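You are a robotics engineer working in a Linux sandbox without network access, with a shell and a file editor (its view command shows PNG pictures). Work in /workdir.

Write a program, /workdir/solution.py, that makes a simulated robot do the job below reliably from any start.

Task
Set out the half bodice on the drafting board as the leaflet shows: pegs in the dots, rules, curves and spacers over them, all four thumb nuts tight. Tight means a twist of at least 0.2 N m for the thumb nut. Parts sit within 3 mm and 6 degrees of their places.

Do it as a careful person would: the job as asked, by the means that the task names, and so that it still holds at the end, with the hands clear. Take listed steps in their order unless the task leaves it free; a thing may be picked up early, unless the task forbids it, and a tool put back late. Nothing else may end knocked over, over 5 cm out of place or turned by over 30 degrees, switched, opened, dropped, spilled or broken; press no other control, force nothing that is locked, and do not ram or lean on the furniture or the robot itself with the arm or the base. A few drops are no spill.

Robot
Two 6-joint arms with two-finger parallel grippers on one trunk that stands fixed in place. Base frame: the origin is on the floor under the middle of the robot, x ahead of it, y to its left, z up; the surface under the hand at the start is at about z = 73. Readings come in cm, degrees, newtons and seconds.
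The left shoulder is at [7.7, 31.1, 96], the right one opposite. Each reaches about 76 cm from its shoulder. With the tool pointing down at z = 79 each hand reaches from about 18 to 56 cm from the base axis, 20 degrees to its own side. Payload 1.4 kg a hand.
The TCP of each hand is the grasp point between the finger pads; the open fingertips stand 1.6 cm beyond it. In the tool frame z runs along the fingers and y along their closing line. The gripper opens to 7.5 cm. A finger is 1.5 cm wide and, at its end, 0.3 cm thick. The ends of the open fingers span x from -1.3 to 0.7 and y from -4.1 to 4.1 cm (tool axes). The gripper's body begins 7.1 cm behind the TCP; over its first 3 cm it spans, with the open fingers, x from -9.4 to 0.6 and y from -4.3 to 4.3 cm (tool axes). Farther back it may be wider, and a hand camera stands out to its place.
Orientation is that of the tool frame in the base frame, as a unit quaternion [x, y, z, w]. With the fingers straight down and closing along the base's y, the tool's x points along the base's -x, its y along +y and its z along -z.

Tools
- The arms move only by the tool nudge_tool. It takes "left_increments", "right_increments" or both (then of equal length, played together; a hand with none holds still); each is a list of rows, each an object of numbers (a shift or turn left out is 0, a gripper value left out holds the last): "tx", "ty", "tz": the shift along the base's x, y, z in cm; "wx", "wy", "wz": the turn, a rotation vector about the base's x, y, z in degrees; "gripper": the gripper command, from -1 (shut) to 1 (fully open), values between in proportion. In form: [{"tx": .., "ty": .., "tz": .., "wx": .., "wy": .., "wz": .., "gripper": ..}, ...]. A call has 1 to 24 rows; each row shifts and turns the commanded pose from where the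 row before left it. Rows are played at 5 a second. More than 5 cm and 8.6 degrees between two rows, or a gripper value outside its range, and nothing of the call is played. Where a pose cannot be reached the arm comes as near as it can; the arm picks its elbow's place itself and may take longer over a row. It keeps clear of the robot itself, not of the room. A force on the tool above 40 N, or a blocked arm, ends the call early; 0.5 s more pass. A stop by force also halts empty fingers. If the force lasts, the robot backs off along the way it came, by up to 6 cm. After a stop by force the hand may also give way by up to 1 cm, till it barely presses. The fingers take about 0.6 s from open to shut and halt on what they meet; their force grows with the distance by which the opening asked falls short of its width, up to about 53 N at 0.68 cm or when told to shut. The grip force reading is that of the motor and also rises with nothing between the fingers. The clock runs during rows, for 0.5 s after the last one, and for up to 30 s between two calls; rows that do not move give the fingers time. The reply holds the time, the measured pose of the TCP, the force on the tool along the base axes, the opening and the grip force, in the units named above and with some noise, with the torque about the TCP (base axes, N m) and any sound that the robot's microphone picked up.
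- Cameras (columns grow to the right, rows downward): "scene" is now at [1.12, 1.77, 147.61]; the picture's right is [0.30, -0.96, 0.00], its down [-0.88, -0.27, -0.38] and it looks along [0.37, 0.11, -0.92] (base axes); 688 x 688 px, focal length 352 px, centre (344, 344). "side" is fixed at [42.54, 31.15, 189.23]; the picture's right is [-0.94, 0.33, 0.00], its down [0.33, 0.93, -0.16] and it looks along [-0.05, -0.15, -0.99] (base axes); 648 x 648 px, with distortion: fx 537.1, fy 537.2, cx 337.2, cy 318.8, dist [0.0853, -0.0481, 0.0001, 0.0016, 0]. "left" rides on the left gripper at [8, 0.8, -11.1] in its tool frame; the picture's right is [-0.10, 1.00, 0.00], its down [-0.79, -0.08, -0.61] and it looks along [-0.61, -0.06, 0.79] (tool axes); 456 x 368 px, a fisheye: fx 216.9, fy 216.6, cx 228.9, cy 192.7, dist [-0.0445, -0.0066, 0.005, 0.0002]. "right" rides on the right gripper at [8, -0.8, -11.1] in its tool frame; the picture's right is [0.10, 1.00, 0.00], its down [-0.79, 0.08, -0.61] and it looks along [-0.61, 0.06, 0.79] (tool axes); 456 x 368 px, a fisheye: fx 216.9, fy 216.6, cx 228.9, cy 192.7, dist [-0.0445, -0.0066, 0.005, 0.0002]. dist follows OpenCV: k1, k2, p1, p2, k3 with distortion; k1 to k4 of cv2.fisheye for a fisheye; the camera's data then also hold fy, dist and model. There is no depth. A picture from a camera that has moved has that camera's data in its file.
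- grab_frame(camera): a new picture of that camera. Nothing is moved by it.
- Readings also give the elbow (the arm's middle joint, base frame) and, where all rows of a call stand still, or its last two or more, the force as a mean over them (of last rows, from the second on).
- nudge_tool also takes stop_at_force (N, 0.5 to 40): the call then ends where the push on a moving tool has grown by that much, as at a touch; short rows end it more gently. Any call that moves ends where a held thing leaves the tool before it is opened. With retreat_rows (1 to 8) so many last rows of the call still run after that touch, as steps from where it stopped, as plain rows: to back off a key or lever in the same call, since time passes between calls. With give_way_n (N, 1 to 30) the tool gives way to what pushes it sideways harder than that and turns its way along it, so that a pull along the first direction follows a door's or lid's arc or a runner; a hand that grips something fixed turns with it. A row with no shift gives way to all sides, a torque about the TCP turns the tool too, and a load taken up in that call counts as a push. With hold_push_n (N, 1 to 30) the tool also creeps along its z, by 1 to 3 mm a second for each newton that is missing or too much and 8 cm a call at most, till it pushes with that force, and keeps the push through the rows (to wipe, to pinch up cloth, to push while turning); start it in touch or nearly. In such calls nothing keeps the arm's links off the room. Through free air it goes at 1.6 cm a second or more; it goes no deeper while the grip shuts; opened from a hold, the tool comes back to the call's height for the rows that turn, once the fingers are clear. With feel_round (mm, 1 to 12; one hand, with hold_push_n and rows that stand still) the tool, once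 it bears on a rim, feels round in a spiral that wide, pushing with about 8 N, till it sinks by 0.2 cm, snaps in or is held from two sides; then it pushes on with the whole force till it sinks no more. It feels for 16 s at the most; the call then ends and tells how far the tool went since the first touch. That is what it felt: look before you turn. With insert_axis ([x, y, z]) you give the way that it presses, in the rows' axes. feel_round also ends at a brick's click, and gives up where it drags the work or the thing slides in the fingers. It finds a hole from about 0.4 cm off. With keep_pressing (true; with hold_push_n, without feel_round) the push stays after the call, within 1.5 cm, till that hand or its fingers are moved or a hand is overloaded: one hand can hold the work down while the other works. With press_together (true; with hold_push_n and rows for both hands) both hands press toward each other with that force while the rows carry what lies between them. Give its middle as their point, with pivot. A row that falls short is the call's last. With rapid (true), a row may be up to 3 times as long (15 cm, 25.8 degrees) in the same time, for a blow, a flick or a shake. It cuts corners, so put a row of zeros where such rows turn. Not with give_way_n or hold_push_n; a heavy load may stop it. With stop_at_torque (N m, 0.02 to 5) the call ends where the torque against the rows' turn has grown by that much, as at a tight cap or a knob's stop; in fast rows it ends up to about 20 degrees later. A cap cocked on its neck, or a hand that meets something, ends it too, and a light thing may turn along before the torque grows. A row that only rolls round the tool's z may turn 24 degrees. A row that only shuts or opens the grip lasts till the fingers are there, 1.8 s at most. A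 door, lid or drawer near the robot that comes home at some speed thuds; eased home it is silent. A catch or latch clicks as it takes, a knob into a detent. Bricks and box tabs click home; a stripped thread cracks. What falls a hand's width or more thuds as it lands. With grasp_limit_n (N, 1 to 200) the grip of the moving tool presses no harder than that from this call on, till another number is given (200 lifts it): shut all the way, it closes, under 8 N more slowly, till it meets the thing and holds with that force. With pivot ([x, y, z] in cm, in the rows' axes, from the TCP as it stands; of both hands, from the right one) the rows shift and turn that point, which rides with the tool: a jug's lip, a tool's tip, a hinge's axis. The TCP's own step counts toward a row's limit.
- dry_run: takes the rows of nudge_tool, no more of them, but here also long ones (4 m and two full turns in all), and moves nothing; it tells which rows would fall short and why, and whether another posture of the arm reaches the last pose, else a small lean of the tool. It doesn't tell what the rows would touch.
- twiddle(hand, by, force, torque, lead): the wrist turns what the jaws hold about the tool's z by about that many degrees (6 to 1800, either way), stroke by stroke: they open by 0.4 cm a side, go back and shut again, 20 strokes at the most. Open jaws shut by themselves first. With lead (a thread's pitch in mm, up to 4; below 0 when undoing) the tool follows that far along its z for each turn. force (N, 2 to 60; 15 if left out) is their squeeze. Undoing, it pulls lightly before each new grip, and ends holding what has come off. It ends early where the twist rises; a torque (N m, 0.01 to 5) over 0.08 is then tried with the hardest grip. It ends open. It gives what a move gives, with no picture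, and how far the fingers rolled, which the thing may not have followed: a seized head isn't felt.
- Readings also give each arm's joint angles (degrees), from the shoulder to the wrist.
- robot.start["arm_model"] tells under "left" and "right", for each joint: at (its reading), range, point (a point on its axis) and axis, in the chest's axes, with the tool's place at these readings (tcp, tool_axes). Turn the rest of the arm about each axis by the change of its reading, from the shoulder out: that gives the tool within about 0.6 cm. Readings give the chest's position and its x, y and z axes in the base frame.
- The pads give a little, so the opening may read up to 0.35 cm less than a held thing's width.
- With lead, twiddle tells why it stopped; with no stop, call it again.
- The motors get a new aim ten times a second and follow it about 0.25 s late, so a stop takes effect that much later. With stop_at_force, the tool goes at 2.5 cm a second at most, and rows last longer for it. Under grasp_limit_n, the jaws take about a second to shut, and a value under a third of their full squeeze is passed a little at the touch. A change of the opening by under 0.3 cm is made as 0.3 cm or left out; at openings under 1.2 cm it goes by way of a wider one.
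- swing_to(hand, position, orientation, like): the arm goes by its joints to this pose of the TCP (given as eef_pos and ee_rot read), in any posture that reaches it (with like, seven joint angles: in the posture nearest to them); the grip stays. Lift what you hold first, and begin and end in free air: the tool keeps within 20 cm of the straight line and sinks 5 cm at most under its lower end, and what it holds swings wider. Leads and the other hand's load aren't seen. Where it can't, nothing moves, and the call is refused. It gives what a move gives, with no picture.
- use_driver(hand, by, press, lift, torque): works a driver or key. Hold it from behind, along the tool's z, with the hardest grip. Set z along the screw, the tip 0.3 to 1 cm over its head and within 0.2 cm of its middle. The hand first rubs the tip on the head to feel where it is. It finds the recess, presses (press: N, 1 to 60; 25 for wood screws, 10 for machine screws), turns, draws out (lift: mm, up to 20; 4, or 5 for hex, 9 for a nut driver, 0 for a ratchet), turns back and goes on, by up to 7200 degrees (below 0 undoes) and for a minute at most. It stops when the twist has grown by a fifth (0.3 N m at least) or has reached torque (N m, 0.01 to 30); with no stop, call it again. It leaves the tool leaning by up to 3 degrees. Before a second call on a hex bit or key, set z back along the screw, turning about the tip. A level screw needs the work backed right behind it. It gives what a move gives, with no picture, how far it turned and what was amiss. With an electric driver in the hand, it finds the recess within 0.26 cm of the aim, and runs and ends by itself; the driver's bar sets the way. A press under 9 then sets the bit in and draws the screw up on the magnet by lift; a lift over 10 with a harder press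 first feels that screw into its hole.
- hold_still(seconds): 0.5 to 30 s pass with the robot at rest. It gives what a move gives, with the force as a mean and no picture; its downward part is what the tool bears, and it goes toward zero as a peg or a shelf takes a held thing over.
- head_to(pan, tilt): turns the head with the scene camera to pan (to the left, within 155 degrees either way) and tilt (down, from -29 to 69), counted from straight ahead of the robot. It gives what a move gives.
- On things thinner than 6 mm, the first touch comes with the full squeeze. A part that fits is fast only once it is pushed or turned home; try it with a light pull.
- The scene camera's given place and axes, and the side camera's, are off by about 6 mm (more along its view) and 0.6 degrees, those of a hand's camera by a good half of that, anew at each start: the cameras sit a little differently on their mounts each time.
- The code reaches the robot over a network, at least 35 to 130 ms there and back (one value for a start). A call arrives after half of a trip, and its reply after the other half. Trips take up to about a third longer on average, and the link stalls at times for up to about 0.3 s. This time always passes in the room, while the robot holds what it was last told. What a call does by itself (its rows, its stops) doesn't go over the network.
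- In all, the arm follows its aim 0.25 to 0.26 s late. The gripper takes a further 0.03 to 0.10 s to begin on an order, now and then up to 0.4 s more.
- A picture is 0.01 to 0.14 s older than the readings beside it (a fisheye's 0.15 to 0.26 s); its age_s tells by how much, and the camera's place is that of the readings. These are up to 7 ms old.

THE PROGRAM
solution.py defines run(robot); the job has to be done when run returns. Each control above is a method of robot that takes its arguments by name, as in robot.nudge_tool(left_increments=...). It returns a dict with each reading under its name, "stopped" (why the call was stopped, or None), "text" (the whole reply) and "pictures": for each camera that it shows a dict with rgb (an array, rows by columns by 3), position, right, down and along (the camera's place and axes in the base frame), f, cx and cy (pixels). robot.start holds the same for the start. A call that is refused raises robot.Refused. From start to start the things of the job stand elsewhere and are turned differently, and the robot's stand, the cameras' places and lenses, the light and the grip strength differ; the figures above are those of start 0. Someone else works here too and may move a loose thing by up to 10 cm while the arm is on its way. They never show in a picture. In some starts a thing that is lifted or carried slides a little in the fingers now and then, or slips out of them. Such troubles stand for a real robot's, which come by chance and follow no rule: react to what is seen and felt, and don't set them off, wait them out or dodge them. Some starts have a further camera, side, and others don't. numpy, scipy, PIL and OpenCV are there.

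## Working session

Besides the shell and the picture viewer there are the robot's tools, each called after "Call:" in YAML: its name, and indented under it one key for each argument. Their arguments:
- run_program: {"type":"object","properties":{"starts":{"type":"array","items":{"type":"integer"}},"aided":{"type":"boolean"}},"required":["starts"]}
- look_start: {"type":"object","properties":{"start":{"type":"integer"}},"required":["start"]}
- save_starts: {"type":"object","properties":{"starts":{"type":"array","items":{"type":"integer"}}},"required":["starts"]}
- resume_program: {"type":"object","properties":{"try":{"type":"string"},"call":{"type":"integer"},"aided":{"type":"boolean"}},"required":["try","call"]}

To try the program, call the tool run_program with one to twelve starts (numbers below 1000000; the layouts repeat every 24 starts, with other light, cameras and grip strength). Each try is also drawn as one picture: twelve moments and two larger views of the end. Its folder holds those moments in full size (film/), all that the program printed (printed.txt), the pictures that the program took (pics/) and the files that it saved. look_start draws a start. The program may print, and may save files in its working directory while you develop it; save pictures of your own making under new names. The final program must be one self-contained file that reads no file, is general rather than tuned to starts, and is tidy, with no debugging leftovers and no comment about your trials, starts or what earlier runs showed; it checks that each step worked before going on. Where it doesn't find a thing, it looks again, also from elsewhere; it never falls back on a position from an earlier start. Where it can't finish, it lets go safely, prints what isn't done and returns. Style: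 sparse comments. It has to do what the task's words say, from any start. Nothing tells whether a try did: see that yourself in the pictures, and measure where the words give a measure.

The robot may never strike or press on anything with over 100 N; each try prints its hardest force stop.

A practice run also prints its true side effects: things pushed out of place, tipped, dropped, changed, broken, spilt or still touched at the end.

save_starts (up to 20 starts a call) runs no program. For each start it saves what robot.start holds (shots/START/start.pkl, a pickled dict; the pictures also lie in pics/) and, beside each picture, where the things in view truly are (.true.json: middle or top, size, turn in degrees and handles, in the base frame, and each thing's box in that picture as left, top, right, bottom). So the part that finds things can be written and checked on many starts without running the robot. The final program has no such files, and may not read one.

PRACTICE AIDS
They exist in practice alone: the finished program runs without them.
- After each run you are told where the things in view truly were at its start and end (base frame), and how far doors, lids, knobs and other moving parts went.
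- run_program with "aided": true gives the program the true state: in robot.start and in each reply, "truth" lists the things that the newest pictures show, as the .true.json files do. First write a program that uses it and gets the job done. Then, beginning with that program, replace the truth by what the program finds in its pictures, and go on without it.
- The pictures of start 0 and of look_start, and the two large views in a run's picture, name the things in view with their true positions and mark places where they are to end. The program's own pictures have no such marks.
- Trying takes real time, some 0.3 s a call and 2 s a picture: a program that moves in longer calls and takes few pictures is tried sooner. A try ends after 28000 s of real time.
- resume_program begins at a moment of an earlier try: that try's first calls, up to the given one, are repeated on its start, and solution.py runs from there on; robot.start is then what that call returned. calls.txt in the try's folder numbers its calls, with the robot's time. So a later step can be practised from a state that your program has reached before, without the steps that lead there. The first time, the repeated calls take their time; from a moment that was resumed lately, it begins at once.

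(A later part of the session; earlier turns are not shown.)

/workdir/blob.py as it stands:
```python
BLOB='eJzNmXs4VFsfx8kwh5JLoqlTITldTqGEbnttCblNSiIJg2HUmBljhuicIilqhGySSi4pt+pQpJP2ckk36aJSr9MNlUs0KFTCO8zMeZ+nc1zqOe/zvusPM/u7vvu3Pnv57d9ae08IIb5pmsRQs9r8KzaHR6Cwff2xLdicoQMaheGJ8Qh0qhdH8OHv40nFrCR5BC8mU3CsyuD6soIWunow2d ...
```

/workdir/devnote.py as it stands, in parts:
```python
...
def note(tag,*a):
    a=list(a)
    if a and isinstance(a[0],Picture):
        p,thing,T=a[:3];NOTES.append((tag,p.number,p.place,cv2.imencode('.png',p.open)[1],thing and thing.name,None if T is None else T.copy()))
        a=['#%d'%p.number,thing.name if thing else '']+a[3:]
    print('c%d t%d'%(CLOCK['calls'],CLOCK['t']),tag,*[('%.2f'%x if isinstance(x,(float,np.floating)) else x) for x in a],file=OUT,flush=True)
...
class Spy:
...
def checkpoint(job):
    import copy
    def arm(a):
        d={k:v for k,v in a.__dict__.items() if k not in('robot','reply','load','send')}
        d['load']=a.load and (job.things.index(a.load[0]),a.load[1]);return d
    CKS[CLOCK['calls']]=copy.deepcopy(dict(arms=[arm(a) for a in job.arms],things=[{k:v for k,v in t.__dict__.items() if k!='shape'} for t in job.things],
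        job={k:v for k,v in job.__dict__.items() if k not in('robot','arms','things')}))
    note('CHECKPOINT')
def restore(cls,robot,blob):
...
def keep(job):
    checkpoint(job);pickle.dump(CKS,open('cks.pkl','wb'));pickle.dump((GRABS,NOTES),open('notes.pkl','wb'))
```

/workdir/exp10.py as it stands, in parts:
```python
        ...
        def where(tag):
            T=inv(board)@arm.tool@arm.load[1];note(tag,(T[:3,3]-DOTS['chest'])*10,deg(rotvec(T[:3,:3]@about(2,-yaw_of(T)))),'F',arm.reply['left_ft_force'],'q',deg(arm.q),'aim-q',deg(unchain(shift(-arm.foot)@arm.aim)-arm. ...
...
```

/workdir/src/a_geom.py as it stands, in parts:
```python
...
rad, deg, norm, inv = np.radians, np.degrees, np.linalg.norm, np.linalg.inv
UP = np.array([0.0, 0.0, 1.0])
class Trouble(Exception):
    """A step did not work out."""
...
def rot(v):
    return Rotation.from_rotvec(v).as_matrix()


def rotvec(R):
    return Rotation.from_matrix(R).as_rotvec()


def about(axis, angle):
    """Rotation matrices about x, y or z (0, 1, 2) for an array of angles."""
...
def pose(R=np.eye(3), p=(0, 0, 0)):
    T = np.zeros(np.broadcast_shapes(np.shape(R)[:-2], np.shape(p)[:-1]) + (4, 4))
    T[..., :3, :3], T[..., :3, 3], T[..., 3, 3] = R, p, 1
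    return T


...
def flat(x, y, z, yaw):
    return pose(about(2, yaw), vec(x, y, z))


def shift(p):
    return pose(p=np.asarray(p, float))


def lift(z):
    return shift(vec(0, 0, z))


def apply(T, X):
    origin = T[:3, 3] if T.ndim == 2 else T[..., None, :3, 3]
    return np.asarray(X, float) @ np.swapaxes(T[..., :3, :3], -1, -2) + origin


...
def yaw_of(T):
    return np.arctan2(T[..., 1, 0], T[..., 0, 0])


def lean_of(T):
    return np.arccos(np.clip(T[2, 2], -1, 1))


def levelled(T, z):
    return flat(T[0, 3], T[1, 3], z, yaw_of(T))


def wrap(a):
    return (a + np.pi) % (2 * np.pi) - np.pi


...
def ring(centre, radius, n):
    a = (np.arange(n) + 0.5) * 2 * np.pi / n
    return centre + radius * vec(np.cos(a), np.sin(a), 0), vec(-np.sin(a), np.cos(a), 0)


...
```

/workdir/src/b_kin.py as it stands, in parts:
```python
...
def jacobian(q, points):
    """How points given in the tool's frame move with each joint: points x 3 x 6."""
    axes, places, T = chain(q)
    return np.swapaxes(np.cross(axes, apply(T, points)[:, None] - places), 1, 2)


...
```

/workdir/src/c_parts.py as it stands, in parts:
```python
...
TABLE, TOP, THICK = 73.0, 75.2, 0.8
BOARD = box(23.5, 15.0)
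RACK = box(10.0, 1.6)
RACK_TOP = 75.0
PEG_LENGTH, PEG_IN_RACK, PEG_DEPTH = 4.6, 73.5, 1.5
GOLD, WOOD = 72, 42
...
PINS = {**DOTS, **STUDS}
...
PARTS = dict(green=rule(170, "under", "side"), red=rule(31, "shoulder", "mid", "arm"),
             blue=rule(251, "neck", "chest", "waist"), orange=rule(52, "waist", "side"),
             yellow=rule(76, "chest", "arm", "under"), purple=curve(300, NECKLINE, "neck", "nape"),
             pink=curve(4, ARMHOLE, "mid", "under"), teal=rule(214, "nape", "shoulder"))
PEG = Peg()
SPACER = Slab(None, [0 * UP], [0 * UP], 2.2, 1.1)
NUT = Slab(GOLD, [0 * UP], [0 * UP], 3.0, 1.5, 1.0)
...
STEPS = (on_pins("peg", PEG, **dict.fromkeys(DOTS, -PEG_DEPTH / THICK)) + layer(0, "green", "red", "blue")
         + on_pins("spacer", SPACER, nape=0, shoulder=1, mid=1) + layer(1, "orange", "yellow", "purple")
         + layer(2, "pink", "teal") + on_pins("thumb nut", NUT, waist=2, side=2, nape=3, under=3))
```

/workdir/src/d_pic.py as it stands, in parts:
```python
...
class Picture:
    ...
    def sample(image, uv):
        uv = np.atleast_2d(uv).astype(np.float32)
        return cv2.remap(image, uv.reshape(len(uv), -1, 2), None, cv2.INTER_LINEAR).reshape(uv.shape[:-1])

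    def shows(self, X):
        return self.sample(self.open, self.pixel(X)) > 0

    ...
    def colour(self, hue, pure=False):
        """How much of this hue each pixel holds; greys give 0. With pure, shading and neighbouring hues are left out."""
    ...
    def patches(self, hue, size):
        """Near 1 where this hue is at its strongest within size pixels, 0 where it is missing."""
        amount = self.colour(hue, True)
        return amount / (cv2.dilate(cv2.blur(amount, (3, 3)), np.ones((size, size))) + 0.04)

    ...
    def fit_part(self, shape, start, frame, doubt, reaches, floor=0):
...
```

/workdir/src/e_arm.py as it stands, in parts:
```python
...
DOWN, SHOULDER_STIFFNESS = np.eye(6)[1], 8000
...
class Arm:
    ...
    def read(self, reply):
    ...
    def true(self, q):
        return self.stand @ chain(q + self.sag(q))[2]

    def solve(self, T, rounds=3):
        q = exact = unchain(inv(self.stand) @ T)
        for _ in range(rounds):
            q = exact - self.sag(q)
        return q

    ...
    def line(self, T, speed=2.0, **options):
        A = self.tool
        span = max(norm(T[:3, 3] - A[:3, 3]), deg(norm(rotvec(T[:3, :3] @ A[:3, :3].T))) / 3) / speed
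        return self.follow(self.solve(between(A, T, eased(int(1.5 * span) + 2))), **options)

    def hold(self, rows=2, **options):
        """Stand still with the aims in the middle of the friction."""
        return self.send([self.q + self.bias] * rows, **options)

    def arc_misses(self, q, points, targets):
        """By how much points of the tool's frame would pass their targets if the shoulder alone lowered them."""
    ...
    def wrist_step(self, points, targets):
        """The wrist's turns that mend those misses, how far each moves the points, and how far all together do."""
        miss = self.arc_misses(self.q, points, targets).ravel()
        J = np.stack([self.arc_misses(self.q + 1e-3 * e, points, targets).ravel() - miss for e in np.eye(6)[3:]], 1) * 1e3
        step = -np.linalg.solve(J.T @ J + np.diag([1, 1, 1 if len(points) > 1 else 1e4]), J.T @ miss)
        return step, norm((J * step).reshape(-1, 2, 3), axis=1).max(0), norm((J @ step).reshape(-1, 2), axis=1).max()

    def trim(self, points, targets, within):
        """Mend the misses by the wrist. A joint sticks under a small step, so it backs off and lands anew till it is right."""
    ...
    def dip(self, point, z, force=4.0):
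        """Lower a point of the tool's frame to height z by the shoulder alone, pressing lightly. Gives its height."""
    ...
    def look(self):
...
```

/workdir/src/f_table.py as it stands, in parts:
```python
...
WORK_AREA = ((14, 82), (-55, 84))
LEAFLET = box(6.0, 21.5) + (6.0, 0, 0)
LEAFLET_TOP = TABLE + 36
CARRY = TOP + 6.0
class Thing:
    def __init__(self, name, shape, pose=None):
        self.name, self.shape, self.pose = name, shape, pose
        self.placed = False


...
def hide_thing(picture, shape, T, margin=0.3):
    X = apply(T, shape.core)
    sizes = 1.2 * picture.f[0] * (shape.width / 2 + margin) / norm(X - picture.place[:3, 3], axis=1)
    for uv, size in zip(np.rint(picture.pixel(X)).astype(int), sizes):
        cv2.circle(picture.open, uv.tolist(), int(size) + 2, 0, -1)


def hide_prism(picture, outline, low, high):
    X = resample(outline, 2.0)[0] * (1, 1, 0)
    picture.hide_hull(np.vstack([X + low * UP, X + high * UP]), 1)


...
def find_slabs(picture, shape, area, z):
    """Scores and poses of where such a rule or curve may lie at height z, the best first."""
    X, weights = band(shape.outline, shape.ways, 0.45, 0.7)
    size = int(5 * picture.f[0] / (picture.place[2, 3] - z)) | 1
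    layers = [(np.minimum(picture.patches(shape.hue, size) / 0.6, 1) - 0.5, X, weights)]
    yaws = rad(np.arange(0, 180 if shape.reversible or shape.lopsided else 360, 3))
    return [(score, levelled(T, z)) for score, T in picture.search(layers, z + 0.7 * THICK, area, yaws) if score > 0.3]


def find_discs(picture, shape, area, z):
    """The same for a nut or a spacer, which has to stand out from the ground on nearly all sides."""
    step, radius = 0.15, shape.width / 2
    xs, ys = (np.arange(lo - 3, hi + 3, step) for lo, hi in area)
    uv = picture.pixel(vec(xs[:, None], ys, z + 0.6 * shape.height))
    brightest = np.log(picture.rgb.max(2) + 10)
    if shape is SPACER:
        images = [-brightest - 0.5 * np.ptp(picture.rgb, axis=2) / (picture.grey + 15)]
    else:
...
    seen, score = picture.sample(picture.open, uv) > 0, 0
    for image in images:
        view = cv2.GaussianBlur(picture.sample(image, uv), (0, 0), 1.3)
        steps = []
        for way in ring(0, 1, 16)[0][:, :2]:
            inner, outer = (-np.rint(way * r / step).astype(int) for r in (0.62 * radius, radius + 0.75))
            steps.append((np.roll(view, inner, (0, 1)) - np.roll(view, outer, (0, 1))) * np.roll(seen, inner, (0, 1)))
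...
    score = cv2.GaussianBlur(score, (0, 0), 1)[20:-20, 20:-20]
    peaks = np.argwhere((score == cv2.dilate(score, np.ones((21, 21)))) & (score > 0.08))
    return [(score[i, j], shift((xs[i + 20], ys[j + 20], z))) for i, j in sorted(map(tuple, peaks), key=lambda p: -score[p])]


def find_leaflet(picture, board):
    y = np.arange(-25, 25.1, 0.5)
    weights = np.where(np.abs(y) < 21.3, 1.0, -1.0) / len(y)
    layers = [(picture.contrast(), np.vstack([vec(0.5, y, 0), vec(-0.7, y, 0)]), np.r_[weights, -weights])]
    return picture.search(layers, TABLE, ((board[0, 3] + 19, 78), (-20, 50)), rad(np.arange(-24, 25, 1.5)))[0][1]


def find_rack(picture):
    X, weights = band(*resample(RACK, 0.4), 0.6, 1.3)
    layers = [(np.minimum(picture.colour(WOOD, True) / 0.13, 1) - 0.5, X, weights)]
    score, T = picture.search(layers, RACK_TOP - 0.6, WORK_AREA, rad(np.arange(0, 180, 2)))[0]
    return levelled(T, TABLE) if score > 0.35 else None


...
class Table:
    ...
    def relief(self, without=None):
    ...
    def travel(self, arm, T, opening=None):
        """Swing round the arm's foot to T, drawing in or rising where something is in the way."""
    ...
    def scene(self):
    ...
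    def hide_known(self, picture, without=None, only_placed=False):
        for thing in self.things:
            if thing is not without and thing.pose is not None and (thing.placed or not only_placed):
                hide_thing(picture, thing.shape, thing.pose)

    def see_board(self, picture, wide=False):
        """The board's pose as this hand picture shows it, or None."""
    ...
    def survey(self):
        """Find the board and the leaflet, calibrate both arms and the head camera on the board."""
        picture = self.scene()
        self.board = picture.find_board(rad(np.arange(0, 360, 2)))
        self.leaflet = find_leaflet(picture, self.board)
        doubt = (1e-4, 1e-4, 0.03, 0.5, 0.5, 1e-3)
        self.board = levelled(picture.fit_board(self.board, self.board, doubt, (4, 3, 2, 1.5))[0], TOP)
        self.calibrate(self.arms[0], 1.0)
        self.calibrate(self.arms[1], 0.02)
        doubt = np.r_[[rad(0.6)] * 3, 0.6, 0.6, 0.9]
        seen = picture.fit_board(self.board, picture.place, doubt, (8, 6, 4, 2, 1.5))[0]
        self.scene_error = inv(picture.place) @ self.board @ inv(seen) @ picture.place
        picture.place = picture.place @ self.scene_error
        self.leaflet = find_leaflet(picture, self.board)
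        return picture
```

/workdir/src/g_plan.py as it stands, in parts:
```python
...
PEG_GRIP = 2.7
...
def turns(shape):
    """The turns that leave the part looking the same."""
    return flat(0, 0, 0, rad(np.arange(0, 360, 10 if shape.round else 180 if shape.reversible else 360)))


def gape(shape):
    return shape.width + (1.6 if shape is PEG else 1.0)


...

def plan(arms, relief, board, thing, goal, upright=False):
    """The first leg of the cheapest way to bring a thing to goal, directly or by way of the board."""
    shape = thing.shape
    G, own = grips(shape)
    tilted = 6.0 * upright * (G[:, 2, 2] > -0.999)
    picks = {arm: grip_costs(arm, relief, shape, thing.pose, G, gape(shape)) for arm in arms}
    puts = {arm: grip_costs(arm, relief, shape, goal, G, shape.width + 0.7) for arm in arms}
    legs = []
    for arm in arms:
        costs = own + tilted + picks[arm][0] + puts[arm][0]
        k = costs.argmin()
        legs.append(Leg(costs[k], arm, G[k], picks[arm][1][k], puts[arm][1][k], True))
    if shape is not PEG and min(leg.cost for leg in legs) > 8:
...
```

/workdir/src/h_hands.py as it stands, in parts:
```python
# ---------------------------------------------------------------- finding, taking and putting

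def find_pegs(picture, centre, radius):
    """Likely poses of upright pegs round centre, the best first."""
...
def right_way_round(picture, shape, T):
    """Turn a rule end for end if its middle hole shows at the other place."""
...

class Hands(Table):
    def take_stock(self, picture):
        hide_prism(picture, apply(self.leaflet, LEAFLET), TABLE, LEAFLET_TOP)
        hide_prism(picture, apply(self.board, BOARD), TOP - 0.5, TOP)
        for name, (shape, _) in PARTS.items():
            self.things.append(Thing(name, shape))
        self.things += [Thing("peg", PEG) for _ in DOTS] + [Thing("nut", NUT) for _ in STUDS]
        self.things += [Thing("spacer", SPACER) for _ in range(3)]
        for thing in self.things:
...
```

```bash
cd /workdir && python3 - <<'E'
s=open('src/f_table.py').read()
s=s.replace('''    brightest = np.log(picture.rgb.max(2) + 10)
    if shape is SPACER:
        images = [-brightest - 0.5 * np.ptp(picture.rgb, axis=2) / (picture.grey + 15)]
    else:
        images = [1.5 * picture.colour(GOLD, True), np.log(picture.rgb[..., :2].min(2) + 10)]
    seen, score = picture.sample(picture.open, uv) > 0, 0
    for image in images:
        view = cv2.GaussianBlur(picture.sample(image, uv), (0, 0), 1.3)
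        steps = []
        for way in ring(0, 1, 16)[0][:, :2]:
            inner, outer = (-np.rint(way * r / step).astype(int) for r in (0.62 * radius, radius + 0.75))
            steps.append((np.roll(view, inner, (0, 1)) - np.roll(view, outer, (0, 1))) * np.roll(seen, inner, (0, 1)))
        score = np.maximum(score, np.sort(np.minimum(steps, 0.7), 0)[2:8].mean(0))
    score = cv2.GaussianBlur(score, (0, 0), 1)[20:-20, 20:-20]
    peaks = np.argwhere((score == cv2.dilate(score, np.ones((21, 21)))) & (score > 0.08))
''','''    if shape is SPACER:
        image = -np.log(picture.rgb.max(2) + 10) - 0.5 * np.ptp(picture.rgb, axis=2) / (picture.grey + 15)
    else:
        image = picture.patches(GOLD, picture.span(5, z))
    view, seen = cv2.GaussianBlur(picture.sample(image, uv), (0, 0), 1.3), picture.sample(picture.open, uv) > 0
    steps = []
    for way in ring(0, 1, 16)[0][:, :2]:
        inner, outer = (-np.rint(way * r / step).astype(int) for r in (0.62 * radius, radius + 0.75))
        steps.append((np.roll(view, inner, (0, 1)) - np.roll(view, outer, (0, 1))) * np.roll(seen, inner, (0, 1)))
    score = cv2.GaussianBlur(np.sort(np.minimum(steps, 0.7), 0)[2:8].mean(0), (0, 0), 1)[20:-20, 20:-20]
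    peaks = np.argwhere((score == cv2.dilate(score, np.ones((21, 21)))) & (score > 0.15))
''')
s=s.replace("    size = int(5 * picture.f[0] / (picture.place[2, 3] - z)) | 1\n","").replace("picture.patches(shape.hue, size)","picture.patches(shape.hue, picture.span(5, z))")
open('src/f_table.py','w').write(s)
s=open('src/d_pic.py').read()
s=s.replace('''    def shows(self''','''    def span(self, length, z):
        """About how many pixels a length at height z covers."""
        return int(length * self.f[0] / (self.place[2, 3] - z)) | 1

    def shows(self''')
open('src/d_pic.py','w').write(s)
E
python3 an22.py | grep -v green | awk 'NR%2==1'
python3 - <<'E'
s=open('/workdir/src/h_hands.py').read()
a=s.index("class Hands(Table)")
head=s[:a].replace("finding, taking and putting","finding the loose things")
open('/workdir/src/h_stock.py','w').write(head+'''def find_lying(picture, shape, area, z):
    return (find_discs if shape.round else find_slabs)(picture, shape, area, z)


def apart(A, B):
    return norm(A[:2, 3] - B[:2, 3])


class Stock(Table):
    def __init__(self, robot):
        super().__init__(robot)
        self.things = [Thing(name, shape) for name, (shape, _) in PARTS.items()]
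        for name, shape, count in (("peg", PEG, 5), ("nut", NUT, 4), ("spacer", SPACER, 3)):
            self.things += [Thing(name, shape) for _ in range(count)]
        self.empty_spots = []

    def loose(self, shape):
        return [thing for thing in self.things if thing.shape is shape and not thing.placed]

    def on_board(self, T):
        return (np.abs((inv(self.board) @ T)[:2, 3]) < BOARD[2, :2]).all()

    def spot_lying(self, picture, shape, area):
        """Scores and poses of such things on the table or on the board, the best first."""
        everything = picture.open.copy()
        hide_prism(picture, apply(self.board, BOARD), TOP - 0.5, TOP)
        found = find_lying(picture, shape, area, TABLE)
        picture.open = everything - picture.open
        found += [(score, T) for score, T in find_lying(picture, shape, area, TOP) if self.on_board(T)
                  and norm(apply(self.board, list(PINS.values()))[:, :2] - T[:2, 3], axis=1).min() > 1.2]
        picture.open = everything
        return sorted(found, key=lambda item: -item[0])

    def take_stock(self):
        """Find all that is not yet in its place, with the head camera."""
        picture = self.scene()
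        hide_prism(picture, apply(self.leaflet, LEAFLET), TABLE, LEAFLET_TOP)
        self.hide_known(picture, only_placed=True)
        for shape in [shape for shape, _ in PARTS.values()] + [PEG, NUT, SPACER]:
            if shape is PEG:
                self.spot_rack(picture)
                continue
            things = self.loose(shape)
            found = self.spot_lying(picture, shape, WORK_AREA) if things else []
            found = [T for score, T in found if score > (0.15 if shape.round else 0.45)
                     and not any(shape is other and apart(T, spot) < 1.5 for other, spot in self.empty_spots)]
            for thing, T in zip(things, found + [None] * len(things)):
                if T is not None:
                    T = picture.fit_part(shape, T, T, (1e-4, 1e-4, 0.03, 0.3, 0.3, 1e-3), (2, 1.5))[0]
                    T = right_way_round(picture, shape, T)
                    hide_thing(picture, shape, T, -0.1)
                thing.pose = T
        note("stock", [(t.name, None if t.pose is None else t.pose[:3, 3]) for t in self.things if not t.placed])  #D

    def spot_rack(self, picture):
        rack = find_rack(picture)
        if rack is None:
            return
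        if self.rack is not None and rack[:3, 0] @ self.rack[:3, 0] < 0:
            rack = rack @ flat(0, 0, 0, np.pi)
        for k, peg in enumerate(thing for thing in self.things if thing.shape is PEG):
            if not peg.lifted:
                peg.pose = shift(apply(rack, (4.0 * k - 8, 0, PEG_IN_RACK - TABLE)))
        self.rack = rack
        hide_prism(picture, apply(rack, RACK * (1, 0.8, 1)), TABLE + 1, RACK_TOP + (1.5 if self.loose(PEG) else 0))

    def sight(self, arm, thing, search):
        """Measure a loose thing with the hand camera. False if it is not there."""
        picture, shape, known = arm.look(), thing.shape, thing.pose
        hide_prism(picture, apply(self.leaflet, LEAFLET), TABLE + 1, TABLE + 25)
        self.hide_known(picture, only_placed=True)
        x, y, z = known[:3, 3]
        guesses = [known]
        if search and shape is PEG:
            guesses = find_pegs(picture, known[:3, 3], 3)
        elif search:
            guesses = [T for _, T in find_lying(picture, shape, ((x - 4, x + 4), (y - 4, y + 4)), z)[:3 if shape.round else 1]]
        others = [other.pose for other in self.loose(shape) if other.pose is not None]
        for guess in sorted(guesses, key=lambda T: apart(T, known))[:2] + [known] * search:
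            if any(apart(guess, other) < apart(guess, known) for other in others):
                continue
            if shape.lopsided and guess[:3, 0] @ known[:3, 0] < 0:
                guess = guess @ flat(0, 0, 0, np.pi)
            doubt = (rad(0.2), rad(0.2), 1e-4 if shape.round else 0.04, 0.4, 0.4, 0.03)
            T, share, count, left = picture.fit_part(shape, guess, guess @ lift(shape.height), doubt, (6, 4, 2, 1.5), z + 1.8 * (shape is PEG) - 0.1)
            note("sight", picture, thing, T, share, count, left[3:5], "moved", (T[:2, 3] - known[:2, 3]) * 10, deg(wrap(yaw_of(T) - yaw_of(known))))  #D
            if share > 0.45 and count >= 10:
                thing.pose = right_way_round(picture, shape, levelled(T, z))
                return True
        self.empty_spots.append((shape, known))
        thing.pose = None
        return False


''')
open('/workdir/src/i_hands.py','w').write('''# ---------------------------------------------------------------- taking and putting

PAD = np.array([[0.0, 0.0, 1.2]])


def gripped(grip, start, tool):
    """A part's pose in the tool's frame once the jaws have squared it up between them."""
    off = shift(-PAD[0]) @ inv(start @ grip) @ tool @ shift(PAD[0])
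    kept = pose(about(1, rotvec(off[:3, :3])[1]), off[:3, 3] * (1, 0, 1))
    return inv(grip @ shift(PAD[0]) @ kept @ shift(-PAD[0]))


def turned_like(shape, T, model):
    """T, turned as near to model as the part's symmetry allows."""
    if shape.round:
        return flat(*T[:3, 3], yaw_of(model))
    turned = T @ turns(shape)
    return turned[np.abs(wrap(yaw_of(turned) - yaw_of(model))).argmin()]


class Hands(Stock):
    def take(self, leg, thing):
        """Grip a thing and lift it. False if it turns out to lie otherwise than the leg was planned for."""
        arm, shape = leg.arm, thing.shape
        grip_height = PEG_GRIP if shape is PEG else 0
        self.travel(arm, lift(max(CARRY - leg.start[2, 3] - grip_height, 3)) @ leg.start @ leg.grip, gape(shape))
        arm.hold()
        for attempt in range(5):
            if not self.sight(arm, thing, attempt == 0):
                self.rise(arm)
                return False
            start = turned_like(shape, thing.pose, leg.start)
            if apart(start, leg.start) > 1.5 or abs(wrap(yaw_of(start) - yaw_of(leg.start))) > rad(10):
                self.rise(arm)
                return False
            T = lift(shape.height - grip_height + 0.8) @ start @ leg.grip
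            if attempt == 4 or attempt and norm((apply(T, PAD) - apply(arm.tool, PAD))[:, :2]) < 0.25:
                break
            if attempt:
                arm.line(lift(2) @ T, rest=0)
            arm.line(T, rest=3)
        T = start @ leg.grip
        arm.line(lift(-0.1 if shape is PEG else -0.35) @ T, speed=1.0, free=False)
        if (apply(arm.tool, PAD) - apply(T, PAD))[0, 2] > 0.45:
            self.rise(arm)
            raise Trouble(f"the fingers came down on something beside the {thing.name}")
        arm.hold(5, opening=0)
        note("grip", thing.name, "off", (apply(arm.tool, PAD) - apply(T, PAD))[0] * 10, "width", arm.opening)  #D
        if not holding(arm, shape):
            self.let_go(arm, gape(shape))
            raise Trouble(f"the fingers did not close on the {thing.name}")
        arm.load = thing, gripped(leg.grip, start, arm.tool)
        thing.lifted = True
        if shape is PEG:
            arm.line(lift(2.2) @ arm.tool, speed=0.7, rest=0, free=False)
        self.rise(arm)
        return True

    def rise(self, arm):
        T = arm.tool
        lowest = apply(T, PAD)[0, 2] - 0.5 if arm.load is None else (T @ arm.load[1])[2, 3]
        if lowest < CARRY - 0.5:
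            arm.line(lift(CARRY - lowest) @ T, rest=0)

    def let_go(self, arm, opening):
        arm.hold(4, opening=opening)
        arm.load = None
        self.rise(arm)

    def inspect(self, arm):
        """From one picture: how the load sits in the fingers, and where the board is."""
        thing, held = arm.load
        if not holding(arm, thing.shape):
            raise Trouble(f"the {thing.name} slipped out of the fingers")
        picture, tool = arm.look(), arm.tool
        frame = pose(about(2, yaw_of(tool)), apply(tool, PAD)[0])
        doubt = (rad(0.4), rad(1.0), 1e-4 if thing.shape.round else rad(0.7), 0.3, 0.15, 0.04)
        T, share, count, left = picture.fit_part(thing.shape, tool @ held, frame, doubt, (7, 4, 2, 1.5))
        note("held", picture, thing, T, share, count, "moved", (inv(frame) @ T @ inv(tool @ held) @ frame)[:3, 3] * 10, deg(rotvec((inv(frame) @ T @ inv(tool @ held) @ frame)[:3, :3])))  #D
        if share > 0.4:
            arm.load = thing, inv(tool) @ T
        hide_thing(picture, thing.shape, T)
        self.hide_known(picture, thing)
        board = self.see_board(picture)
        note("board", picture, None, board, *picture.quality[:2], "moved", None if board is None else (board[:3, 3] - self.board[:3, 3]) * 10)  #D
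        return self.board if board is None else board

    def carry_over(self, arm, T):
        self.travel(arm, lift(CARRY - T[2, 3]) @ T @ inv(arm.load[1]))
        arm.hold()
        return self.inspect(arm)

    def lay_down(self, leg, thing):
        arm = leg.arm
        self.carry_over(arm, leg.end)
        arm.line(lift(1.0) @ leg.end @ inv(arm.load[1]))
        self.push_down(arm, leg.end)
        thing.pose = levelled(arm.tool @ arm.load[1], leg.end[2, 3])
        self.let_go(arm, gape(thing.shape))

    def seat(self, leg, thing, mouths, enter=0.25):
        """Bring the held thing's holes onto the pins, or a peg's tip into its hole. Gives where it is to end."""
        arm, shape = leg.arm, thing.shape
        end = inv(self.board) @ leg.end
        mouths = mouths[norm((apply(end, shape.holes)[:, None] - mouths)[..., :2], axis=2).argmin(1)]
        span = mouths[-1] - mouths[0]
        entry = pose(rot(np.cross(span, UP) * span[2] / (span @ span + 1e-9)) @ end[:3, :3])
        entry[:3, 3] = (mouths - apply(entry, shape.holes))[[0, -1]].mean(0)
        gap = 0.5 + 0.022 * norm(span)
        board = self.carry_over(arm, leg.end)
        for peck in range(8):
            for attempt in range(7):
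                points, targets = apply(arm.load[1], shape.holes), apply(board, mouths) - 0.05 * UP
                step, _, miss = arm.wrist_step(points, targets)
                over = (apply(arm.tool, points) - targets)[:, 2].min()
                note("aim", "step", deg(step), "miss", miss * 10, "over", over)  #D
                if not 0.5 * gap < over < gap + 0.7 or np.abs(step).max() > rad(1.5):
                    q = arm.solve(board @ entry @ inv(arm.load[1]))
                    hover = arm.true(q + DOWN * gap / jacobian(q, points)[:, 2, 1].mean())
                    if over < gap + 1.5:
                        arm.line(lift(2) @ hover, rest=0)
                    arm.line(hover, rest=3)
                elif miss < 0.07 or attempt == 6:
                    break
                else:
                    arm.trim(points, targets, 0.04)
                board = self.inspect(arm)
            z = targets[:, 2].mean()
            depth = z - arm.dip(points.mean(0), z - 0.55)
            note("dip", depth, arm.arc_misses(arm.q, points, targets).ravel() * 10, arm.reply[arm.hand + "_ft_force"])  #D
            if shape is NUT or depth > enter and self.push_down(arm, board @ end):
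                return board @ end
            arm.line(lift(z + gap + 2 - apply(arm.tool, points)[:, 2].mean()) @ arm.tool, rest=2)
            board = self.inspect(arm)
        raise Trouble(f"the {thing.name} does not go on")

    def push_down(self, arm, goal):
        """Lower the load to goal in short steps. False if it sticks on the way."""
        held = arm.load[1]
        left = (arm.tool @ held)[2, 3] - goal[2, 3]
        for _ in range(8):
            arm.line(lift(max(left - 1.1, -0.5)) @ goal @ inv(held), speed=0.6, rest=1, free=False)
            before, left = left, (arm.tool @ held)[2, 3] - goal[2, 3]
            note("down", left, (inv(goal) @ arm.tool @ held)[:2, 3] * 10, deg(rotvec((inv(goal) @ arm.tool @ held)[:3, :3])), arm.reply[arm.hand + "_ft_force"])  #D
            if left > before - 0.15 or left < 0.05:
                break
        return left < 0.3


def holding(arm, shape):
    return abs(arm.opening - shape.width + 0.12) < 0.35


''')
open('/workdir/src/j_job.py','w').write('''# ---------------------------------------------------------------- the job

class Job(Hands):
    def choose(self, place):
        """The thing that is easiest to bring to a place, and the first leg of its way."""
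        goal = self.board @ place.pose
        options = [(plan(self.arms, self.relief(thing), self.board, thing, goal), thing)
                   for thing in self.loose(place.shape) if thing.pose is not None]
        options = [option for option in options if option[0] is not None]
        if not options:
            raise Trouble(f"nothing for {place.name} is in sight and in reach")
        return min(options, key=lambda option: option[0].cost)

    def bring(self, place):
        """Take one leg toward filling a place. True once it is filled."""
        leg, thing = self.choose(place)
        arm = leg.arm
        note("PLAN", place.name, arm.hand, leg.final, leg.cost, "tilt", deg(lean_of(leg.grip @ pose(about(1, np.pi)))), deg(arm.solve(leg.start @ leg.grip)).round(), deg(arm.solve(leg.end @ leg.grip)).round())  #D
        if not self.take(leg, thing):
            if thing.pose is None:
                self.take_stock()
            return False
        if not leg.final:
            self.lay_down(leg, thing)
            return False
        self.seat(leg, thing, place.mouths)
        if thing.shape is NUT:
            checkpoint(self)  #D
            raise KeyError
        thing.pose, thing.placed = leg.end, True
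        self.let_go(arm, thing.shape.width + 0.8)
        return True

    def set_out(self, place):
        for _ in range(8):
            checkpoint(self)  #D
            if self.bring(place):
                return
        raise Trouble(f"{place.name} is not in place")


''')
s=open('/workdir/src/f_table.py').read()
s=s.replace("        self.placed = False\n","        self.lifted = self.placed = False\n").replace('''        self.leaflet = find_leaflet(picture, self.board)
        return picture
''','''        self.leaflet = find_leaflet(picture, self.board)
''')
open('/workdir/src/f_table.py','w').write(s)
s=open('/workdir/src/g_plan.py').read()
s=s.replace("def plan(arms, relief, board, thing, goal, upright=False):","def plan(arms, relief, board, thing, goal):").replace("tilted = 6.0 * upright * (G[:, 2, 2] > -0.999)","tilted = np.where((shape is NUT) & (G[:, 2, 2] > -0.999), np.inf, 0)")
open('/workdir/src/g_plan.py','w').write(s)
E
rm src/h_hands.py
cat > main.py <<'E'
def run(robot):
    robot=Spy(robot)
    j=restore(Job,robot,BLOB) if 'BLOB' in globals() else Job(robot)
    try:
        if j.board is None: j.survey();checkpoint(j)
        if not hasattr(j,'empty_spots'): j.empty_spots=[]
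        if not any(t.lifted for t in j.things): j.take_stock()
        for place in STEPS[sum(t.placed for t in j.things):]: j.set_out(place)
    except Exception: note('EXC',traceback.format_exc())
    keep(j)
E
./mk.sh devnote.py blob.py main.py
```

```text
    ['0.66 63 -21', '0.64 57 -4', '0.61 61 -28', '0.49 45 -29', '0.16 17 -53', '0.15 19 78', '0.15 15 52'] 0.1
    ['0.63 55 7', '0.59 61 -3', '0.48 35 -12', '0.16 45 83'] 0.1
    ['0.67 51 -9', '0.65 55 -1', '0.63 56 9', '0.61 62 -12', '0.22 30 82', '0.21 22 83'] 0.1
    ['0.57 62 -3', '0.55 50 -3', '0.55 61 -15', '0.54 56 6', '0.24 17 71', '0.21 14 53', '0.19 22 82'] 0.1
    ['0.67 62 -5', '0.66 61 -11', '0.65 76 -19', '0.65 66 -18', '0.18 19 63', '0.16 17 53', '0.16 59 2'] 0.1
    ['0.66 68 -7', '0.61 54 13', '0.56 55 -5', '0.47 44 -13'] 0.1
```

Call:
resume_program:
  try: "011_start0"
  call: 91

```text
start 0: the program ran to its end; ended at 437 s after 150 calls; force stops 0; side effects: df peg1 is still touched; picture: runs/018_start0/film.png
truly, at the start (base frame, cm): drafting board middle [31.7, 17.3, 75.9], turned -93.0 degrees; brass peg middle [52.7, 38.1, 75.8], turned 99.0 degrees; brass peg middle [53.3, 34.2, 75.8], turned 99.0 degrees; brass peg middle [53.9, 30.2, 75.8], turned 99.0 degrees; brass peg middle [54.5, 26.3, 75.8], turned 99.0 degrees; brass peg middle [55.1, 22.3, 75.8], turned 99.0 degrees; blue centre line rule middle [34.4, 45.2, 73.4], turned -3.0 degrees; red armhole line rule middle [27.7, 58.7, 73.4], turned -7.0 degrees; green side seam rule middle [27.6, -11.7, 73.4], turned -6.0 degrees; yellow chest line rule middle [29.1, 51.3, 73.4], turned 178.0 degrees; orange waist line rule middle [42.0, 66.0, 73.4], turned 8.0 degrees; purple neckline curve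 middle [21.8, -23.1, 73.4], turned -95.0 degrees; teal shoulder rule middle [45.5, -26.1, 73.4], turned -92.0 degrees; pink armhole curve middle [34.3, -23.6, 73.4], turned -97.0 degrees; black spacer middle [56.1, 1.0, 73.4], turned 151.0 degrees; black spacer middle [58.7, -17.0, 73.4], turned 103.0 degrees
truly, at the end (base frame, cm): drafting board middle [31.7, 17.3, 75.9], turned -93.0 degrees; brass peg middle [44.3, 29.4, 76.0], turned 38.0 degrees; brass peg middle [43.7, 13.9, 79.7], turned 7.0 degrees; brass peg middle [53.8, 30.2, 75.8], turned 100.0 degrees; brass peg middle [54.4, 26.3, 75.8], turned 100.0 degrees; brass peg middle [55.1, 22.3, 75.8], turned 100.0 degrees; blue centre line rule middle [34.4, 45.2, 73.4], turned -3.0 degrees; red armhole line rule middle [27.7, 58.7, 73.4], turned -7.0 degrees; green side seam rule middle [27.6, -11.7, 73.4], turned -6.0 degrees; yellow chest line rule middle [29.1, 51.3, 73.4], turned 178.0 degrees; orange waist line rule middle [42.0, 66.0, 73.4], turned 8.0 degrees; purple neckline curve middle [21.8, -23.1, 73.4], turned -95.0 degrees; teal shoulder rule middle [45.5, -26.1, 73.4], turned -92.0 degrees; pink armhole curve middle [34.3, -23.6, 73.4], turned -97.0 degrees; black spacer middle [56.1, 1.0, 73.4], turned 151.0 degrees; black spacer middle [58.7, -17.0, 73.4], turned 103.0 degrees
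```

```bash
cd /workdir; cat runs/018_start0/notes.txt | grep -v ' held \| board \|CHECK\| aim \| down ' | cut -c1-200
```

```text
c95 t237 stock [('green', array([ 27.58, -11.65,  73.  ])), ('red', array([27.94, 58.76, 73.  ])), ('blue', array([34.54, 45.27, 73.  ])), ('orange', array([42.29, 65.98, 73.  ])), ('yellow', array([2
c95 t237 PLAN the peg at the neck point left True 0.97 tilt 10.00 [ 10.  55.  69.  50. -10. -48.] [ -2.  38. 101.  32.  -2.   2.]
c99 t249 sight #99 peg 0.78 18 [0.03 0.04] moved [0.44 0.85] 0.00
c101 t251 sight #101 peg 0.91 21 [0.03 0.04] moved [ 0.46 -0.11] 0.00
c103 t255 grip peg off [1.32 0.01 0.9 ] width 0.66
c118 t277 dip 0.69 [ 3.52 -0.28] [-0.8, 0.2, 2.8]
c121 t281 PLAN the peg at the chest point left True 1.15 tilt 0.00 [  9.  61.  59.  61.  -2. -59.] [-24.  52.  77.  53.  -2.   1.]
c124 t287 sight #124 peg 1.00 23 [0.02 0.04] moved [ 1.38 -1.18] 0.00
c126 t290 sight #126 peg 0.83 19 [0.02 0.04] moved [-0.87  1.92] 0.00
c128 t294 grip peg off [ 0.69 -1.63 -0.26] width 0.66
c147 t324 dip 0.07 [ 0.57 -0.23] [-5.2, 2.4, 5.7]
c157 t335 dip 0.09 [-0.11  0.05] [-4.2, 2.5, 5.3]
c179 t361 dip 0.04 [-0.22  0.15] [-5.8, 2.5, 4.2]
c188 t371 dip 0.08 [-0.23 -0.04] [-7.3, 3.0, 3.3]
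c203 t390 dip 0.07 [-0.87  0.11] [-6.3, 2.0, 4.2]
c215 t405 dip 0.07 [0.15 0.03] [-7.5, 4.0, 4.3]
c222 t412 dip 0.03 [-0.34  0.13] [-7.9, 3.9, 4.5]
c239 t435 dip 0.03 [ 0.18 -0.48] [-6.3, 3.3, 4.3]
c241 t436 EXC Traceback (most recent call last):
  File "solution.py", line 1487, in run
    for place in STEPS[sum(t.placed for t in j.things):]: j.set_out(place)
                                                          ~~~~~~~~~^^^^^^^
  File "solution.py", line 1424, in set_out
    if self.bring(place):
       ~~~~~~~~~~^^^^^^^
  File "solution.py", line 1413, in bring
    self.seat(leg, thing, place.mouths)
    ~~~~~~~~~^^^^^^^^^^^^^^^^^^^^^^^^^^
  File "solution.py", line 1369, in seat
    raise Trouble(f"the {thing.name} does not go on")
<run_path>.Trouble: the peg does not go on
```

```bash
cd /workdir && awk '/^c128/,/^c160/' runs/018_start0/notes.txt | cut -c1-200; python3 vn.py 018_start0 $(grep ' held ' runs/018_start0/notes.txt | sed 's/.*#\([0-9]*\).*/\1/' | awk '$1>128 && $1<160' | tail -4) 240 241 -k 6 -c 190 85 270 205 -n 4
```

```text
c128 t294 grip peg off [ 0.69 -1.63 -0.26] width 0.66
c134 t306 held #134 peg 0.50 5 moved [-1.48  0.13  0.01] [ 0.01  0.09 -0.  ]
c134 t306 board #134  1.00 236 moved [-0.44  0.22 -0.63]
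c134 t306 aim step [-4.62 -0.31  0.  ] miss 25.20 over 6.05
c136 t308 held #136 peg 0.47 7 moved [ 4.1  -1.47 -0.05] [-0.02 -0.14 -0.  ]
c136 t308 board #136  1.00 174 moved [ 0.34  0.61 -0.71]
c136 t308 aim step [-0.7  -0.03  0.  ] miss 3.64 over 0.45
c145 t321 held #145 peg 0.44 7 moved [-0.03 -0.07  0.  ] [-0.01  0.   -0.  ]
c145 t321 board #145  1.00 178 moved [ 0.16  0.65 -0.65]
c145 t321 aim step [ 0.09  0.   -0.  ] miss 0.46 over 0.39
c147 t324 dip 0.07 [ 0.57 -0.23] [-5.2, 2.4, 5.7]
c149 t326 held #149 peg 0.44 7 moved [ 0.01 -0.07 -0.  ] [-0.02  0.01 -0.  ]
c149 t326 board #149  1.00 194 moved [-0.5   0.66 -0.75]
c149 t326 aim step [-2.31  0.08 -0.  ] miss 12.26 over 1.97
c152 t329 held #152 peg 0.44 7 moved [ 0.02 -0.01 -0.  ] [-0.  0. -0.]
c152 t329 board #152  1.00 181 moved [ 0.17  0.11 -0.76]
c152 t329 aim step [-0.02  0.27 -0.  ] miss 0.98 over 0.79
c154 t330 held #154 peg 0.44 7 moved [-0.01  0.07  0.  ] [-0.01  0.    0.  ]
c154 t330 board #154  1.00 180 moved [ 0.14 -0.07 -0.62]
c154 t330 aim step [-0.01 -0.    0.  ] miss 0.07 over 0.78
c157 t335 dip 0.09 [-0.11  0.05] [-4.2, 2.5, 5.3]
c159 t336 held #159 peg 0.43 6 moved [-1.18  0.28  0.02] [-0.02 -0.02 -0.  ]
c159 t336 board #159  1.00 196 moved [-0.56  0.28 -0.66]
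c159 t336 aim step [-2.04 -0.09  0.  ] miss 10.88 over 2.13
c161 t338 held #161 peg 0.50 8 moved [ 1.   -0.34 -0.02] [-0.05  0.06  0.  ]
c161 t338 board #161  1.00 185 moved [ 0.02  0.24 -0.84]
c161 t338 aim step [-0.21 -0.02  0.  ] miss 1.12 over 1.05
c164 t342 held #164 peg 0.50 8 moved [ 0.17  0.05 -0.  ] [-0.03  0.02  0.  ]
c164 t342 board #164  1.00 182 moved [ 0.27  0.13 -0.67]
c164 t342 aim step [-0.15 -0.03  0.  ] miss 0.80 over 1.02
c166 t343 held #166 peg 0.47 7 moved [-0.25  0.13  0.  ] [-0.02  0.    0.  ]
c166 t343 board #166  1.00 182 moved [-0.07  0.27 -0.61]
c166 t343 aim step [ 0.18 -0.06  0.  ] miss 0.94 over 1.00
c169 t347 held #169 peg 0.43 6 moved [-0.94  0.07  0.01] [-0.02 -0.01  0.  ]
c169 t347 board #169  1.00 183 moved [-0.23  0.34 -0.67]
c169 t347 aim step [ 0.16 -0.07  0.  ] miss 0.87 over 1.02
c176 t357 held #176 peg 0.00 0 moved [0. 0. 0.] [ 0.  0. -0.]
c176 t357 board #176  1.00 184 moved [-0.22  0.32 -0.82]
c176 t357 aim step [-0.04  0.01 -0.  ] miss 0.24 over 1.05
c179 t361 dip 0.04 [-0.22  0.15] [-5.8, 2.5, 4.2]
c181 t362 held #181 peg 0.00 0 moved [0. 0. 0.] [0. 0. 0.]
c181 t362 board #181  1.00 199 moved [-0.68  0.31 -0.68]
c181 t362 aim step [-2.36  0.06 -0.  ] miss 12.57 over 2.23
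c183 t364 held #183 peg 0.43 6 moved [ 0.14 -0.05 -0.  ] [-0.03  0.02  0.  ]
c183 t364 board #183  0.98 177 moved [ 0.17  0.14 -0.73]
c183 t364 aim step [-0.18  0.01 -0.  ] miss 0.91 over 0.85
c185 t366 held #185 peg 0.43 6 moved [-0.04  0.12  0.  ] [-0.01  0.01  0.  ]
c185 t366 board #185  0.87 157 moved [-0.14  0.32 -0.4 ]
c185 t366 aim step [ 0.05 -0.04  0.  ] miss 0.31 over 0.84
c188 t371 dip 0.08 [-0.23 -0.04] [-7.3, 3.0, 3.3]
c190 t372 held #190 peg 0.00 0 moved [ 0. -0.  0.] [-0. -0. -0.]
c190 t372 board #190  1.00 200 moved [-0.47  0.3  -0.78]
c190 t372 aim step [-2.57  0.01  0.  ] miss 13.68 over 2.48
c192 t374 held #192 peg 0.50 7 moved [ 0.11 -0.04 -0.  ] [-0.02  0.02  0.  ]
c192 t374 board #192  1.00 182 moved [ 0.14  0.23 -0.7 ]
c192 t374 aim step [-0.3  -0.02  0.  ] miss 1.57 over 0.92
c200 t386 held #200 peg 0.38 5 moved [-0.28  0.02  0.  ] [-0.02  0.    0.  ]
c200 t386 board #200  1.00 181 moved [-0.48  0.65 -0.36]
c200 t386 aim step [ 0.12 -0.06  0.  ] miss 0.68 over 0.82
c203 t390 dip 0.07 [-0.87  0.11] [-6.3, 2.0, 4.2]
c205 t392 held #205 peg 0.50 7 moved [ 0.11 -0.01 -0.  ] [-0.03  0.02 -0.  ]
c205 t392 board #205  1.00 197 moved [-0.69  0.5  -0.5 ]
c205 t392 aim step [-2.12 -0.02  0.  ] miss 11.33 over 2.09
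c207 t394 held #207 peg 0.00 0 moved [-0. -0. -0.] [ 0. -0. -0.]
c207 t394 board #207  1.00 180 moved [-0.1   0.37 -0.65]
c207 t394 aim step [-0.21 -0.12  0.  ] miss 1.20 over 0.77
c212 t400 held #212 peg 0.00 0 moved [-0. -0.  0.] [-0.  0. -0.]
c212 t400 board #212  0.97 175 moved [-0.09  0.47 -0.69]
c212 t400 aim step [ 0.05  0.02 -0.  ] miss 0.25 over 0.76
c215 t405 dip 0.07 [0.15 0.03] [-7.5, 4.0, 4.3]
c217 t406 held #217 peg 0.00 0 moved [0. 0. 0.] [ 0. -0. -0.]
c217 t406 board #217  0.99 199 moved [-0.41  0.63 -0.75]
c217 t406 aim step [-2.3   0.02  0.  ] miss 12.22 over 2.37
c219 t408 held #219 peg 0.00 0 moved [-0.  0.  0.] [0. 0. 0.]
c219 t408 board #219  1.00 184 moved [ 0.03  0.59 -0.92]
c219 t408 aim step [ 0. -0.  0.] miss 0.02 over 0.95
c222 t412 dip 0.03 [-0.34  0.13] [-7.9, 3.9, 4.5]
c224 t414 held #224 peg 0.43 6 moved [-0.37 -0.09  0.  ] [-0.02  0.01 -0.  ]
c224 t414 board #224  0.99 200 moved [-0.6   0.63 -0.68]
c224 t414 aim step [-2.08  0.07 -0.  ] miss 11.12 over 2.16
c226 t416 held #226 peg 0.00 0 moved [0. 0. 0.] [-0. -0.  0.]
c226 t416 board #226  1.00 184 moved [-0.45  0.68 -1.35]
c226 t416 aim step [-0.21 -0.06  0.  ] miss 1.09 over 0.91
c236 t431 held #236 peg 0.00 0 moved [ 0.  0. -0.] [ 0. -0.  0.]
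c236 t431 board #236  1.00 183 moved [-0.58  0.84 -0.92]
c236 t431 aim step [ 0.05 -0.09  0.  ] miss 0.41 over 0.82
c239 t435 dip 0.03 [ 0.18 -0.48] [-6.3, 3.3, 4.3]
c241 t436 held #241 peg 0.00 0 moved [-0.  0. -0.] [ 0. -0.  0.]
c241 t436 board #241  0.99 199 moved [-0.59  0.63 -0.61]
c241 t436 EXC Traceback (most recent call last):
  File "solution.py", line 1487, in run
    for place in STEPS[sum(t.placed for t in j.things):]: j.set_out(place)
                                                          ~~~~~~~~~^^^^^^^
  File "solution.py", line 1424, in set_out
    if self.bring(place):
       ~~~~~~~~~~^^^^^^^
  File "solution.py", line 1413, in bring
    self.seat(leg, thing, place.mouths)
    ~~~~~~~~~^^^^^^^^^^^^^^^^^^^^^^^^^^
  File "solution.py", line 1369, in seat
    raise Trouble(f"the {thing.name} does not go on")
<run_path>.Trouble: the peg does not go on

c241 t436 CHECKPOINTTraceback (most recent call last):
  File "/workdir/vn.py", line 23, in <module>
    save('v/a.png',tile(show(a.run,a.nums,a.k,a.c,a.p),a.n))
                        ~~~~^^^^^^^^^^^^^^^^^^^^^^^^^^
  File "/workdir/vn.py", line 11, in show
    p=Picture(loadpic(P[n]));im=canvas(p,k);im*=230/np.percentile(im,98)
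                      ~^^^
KeyError: 240
```

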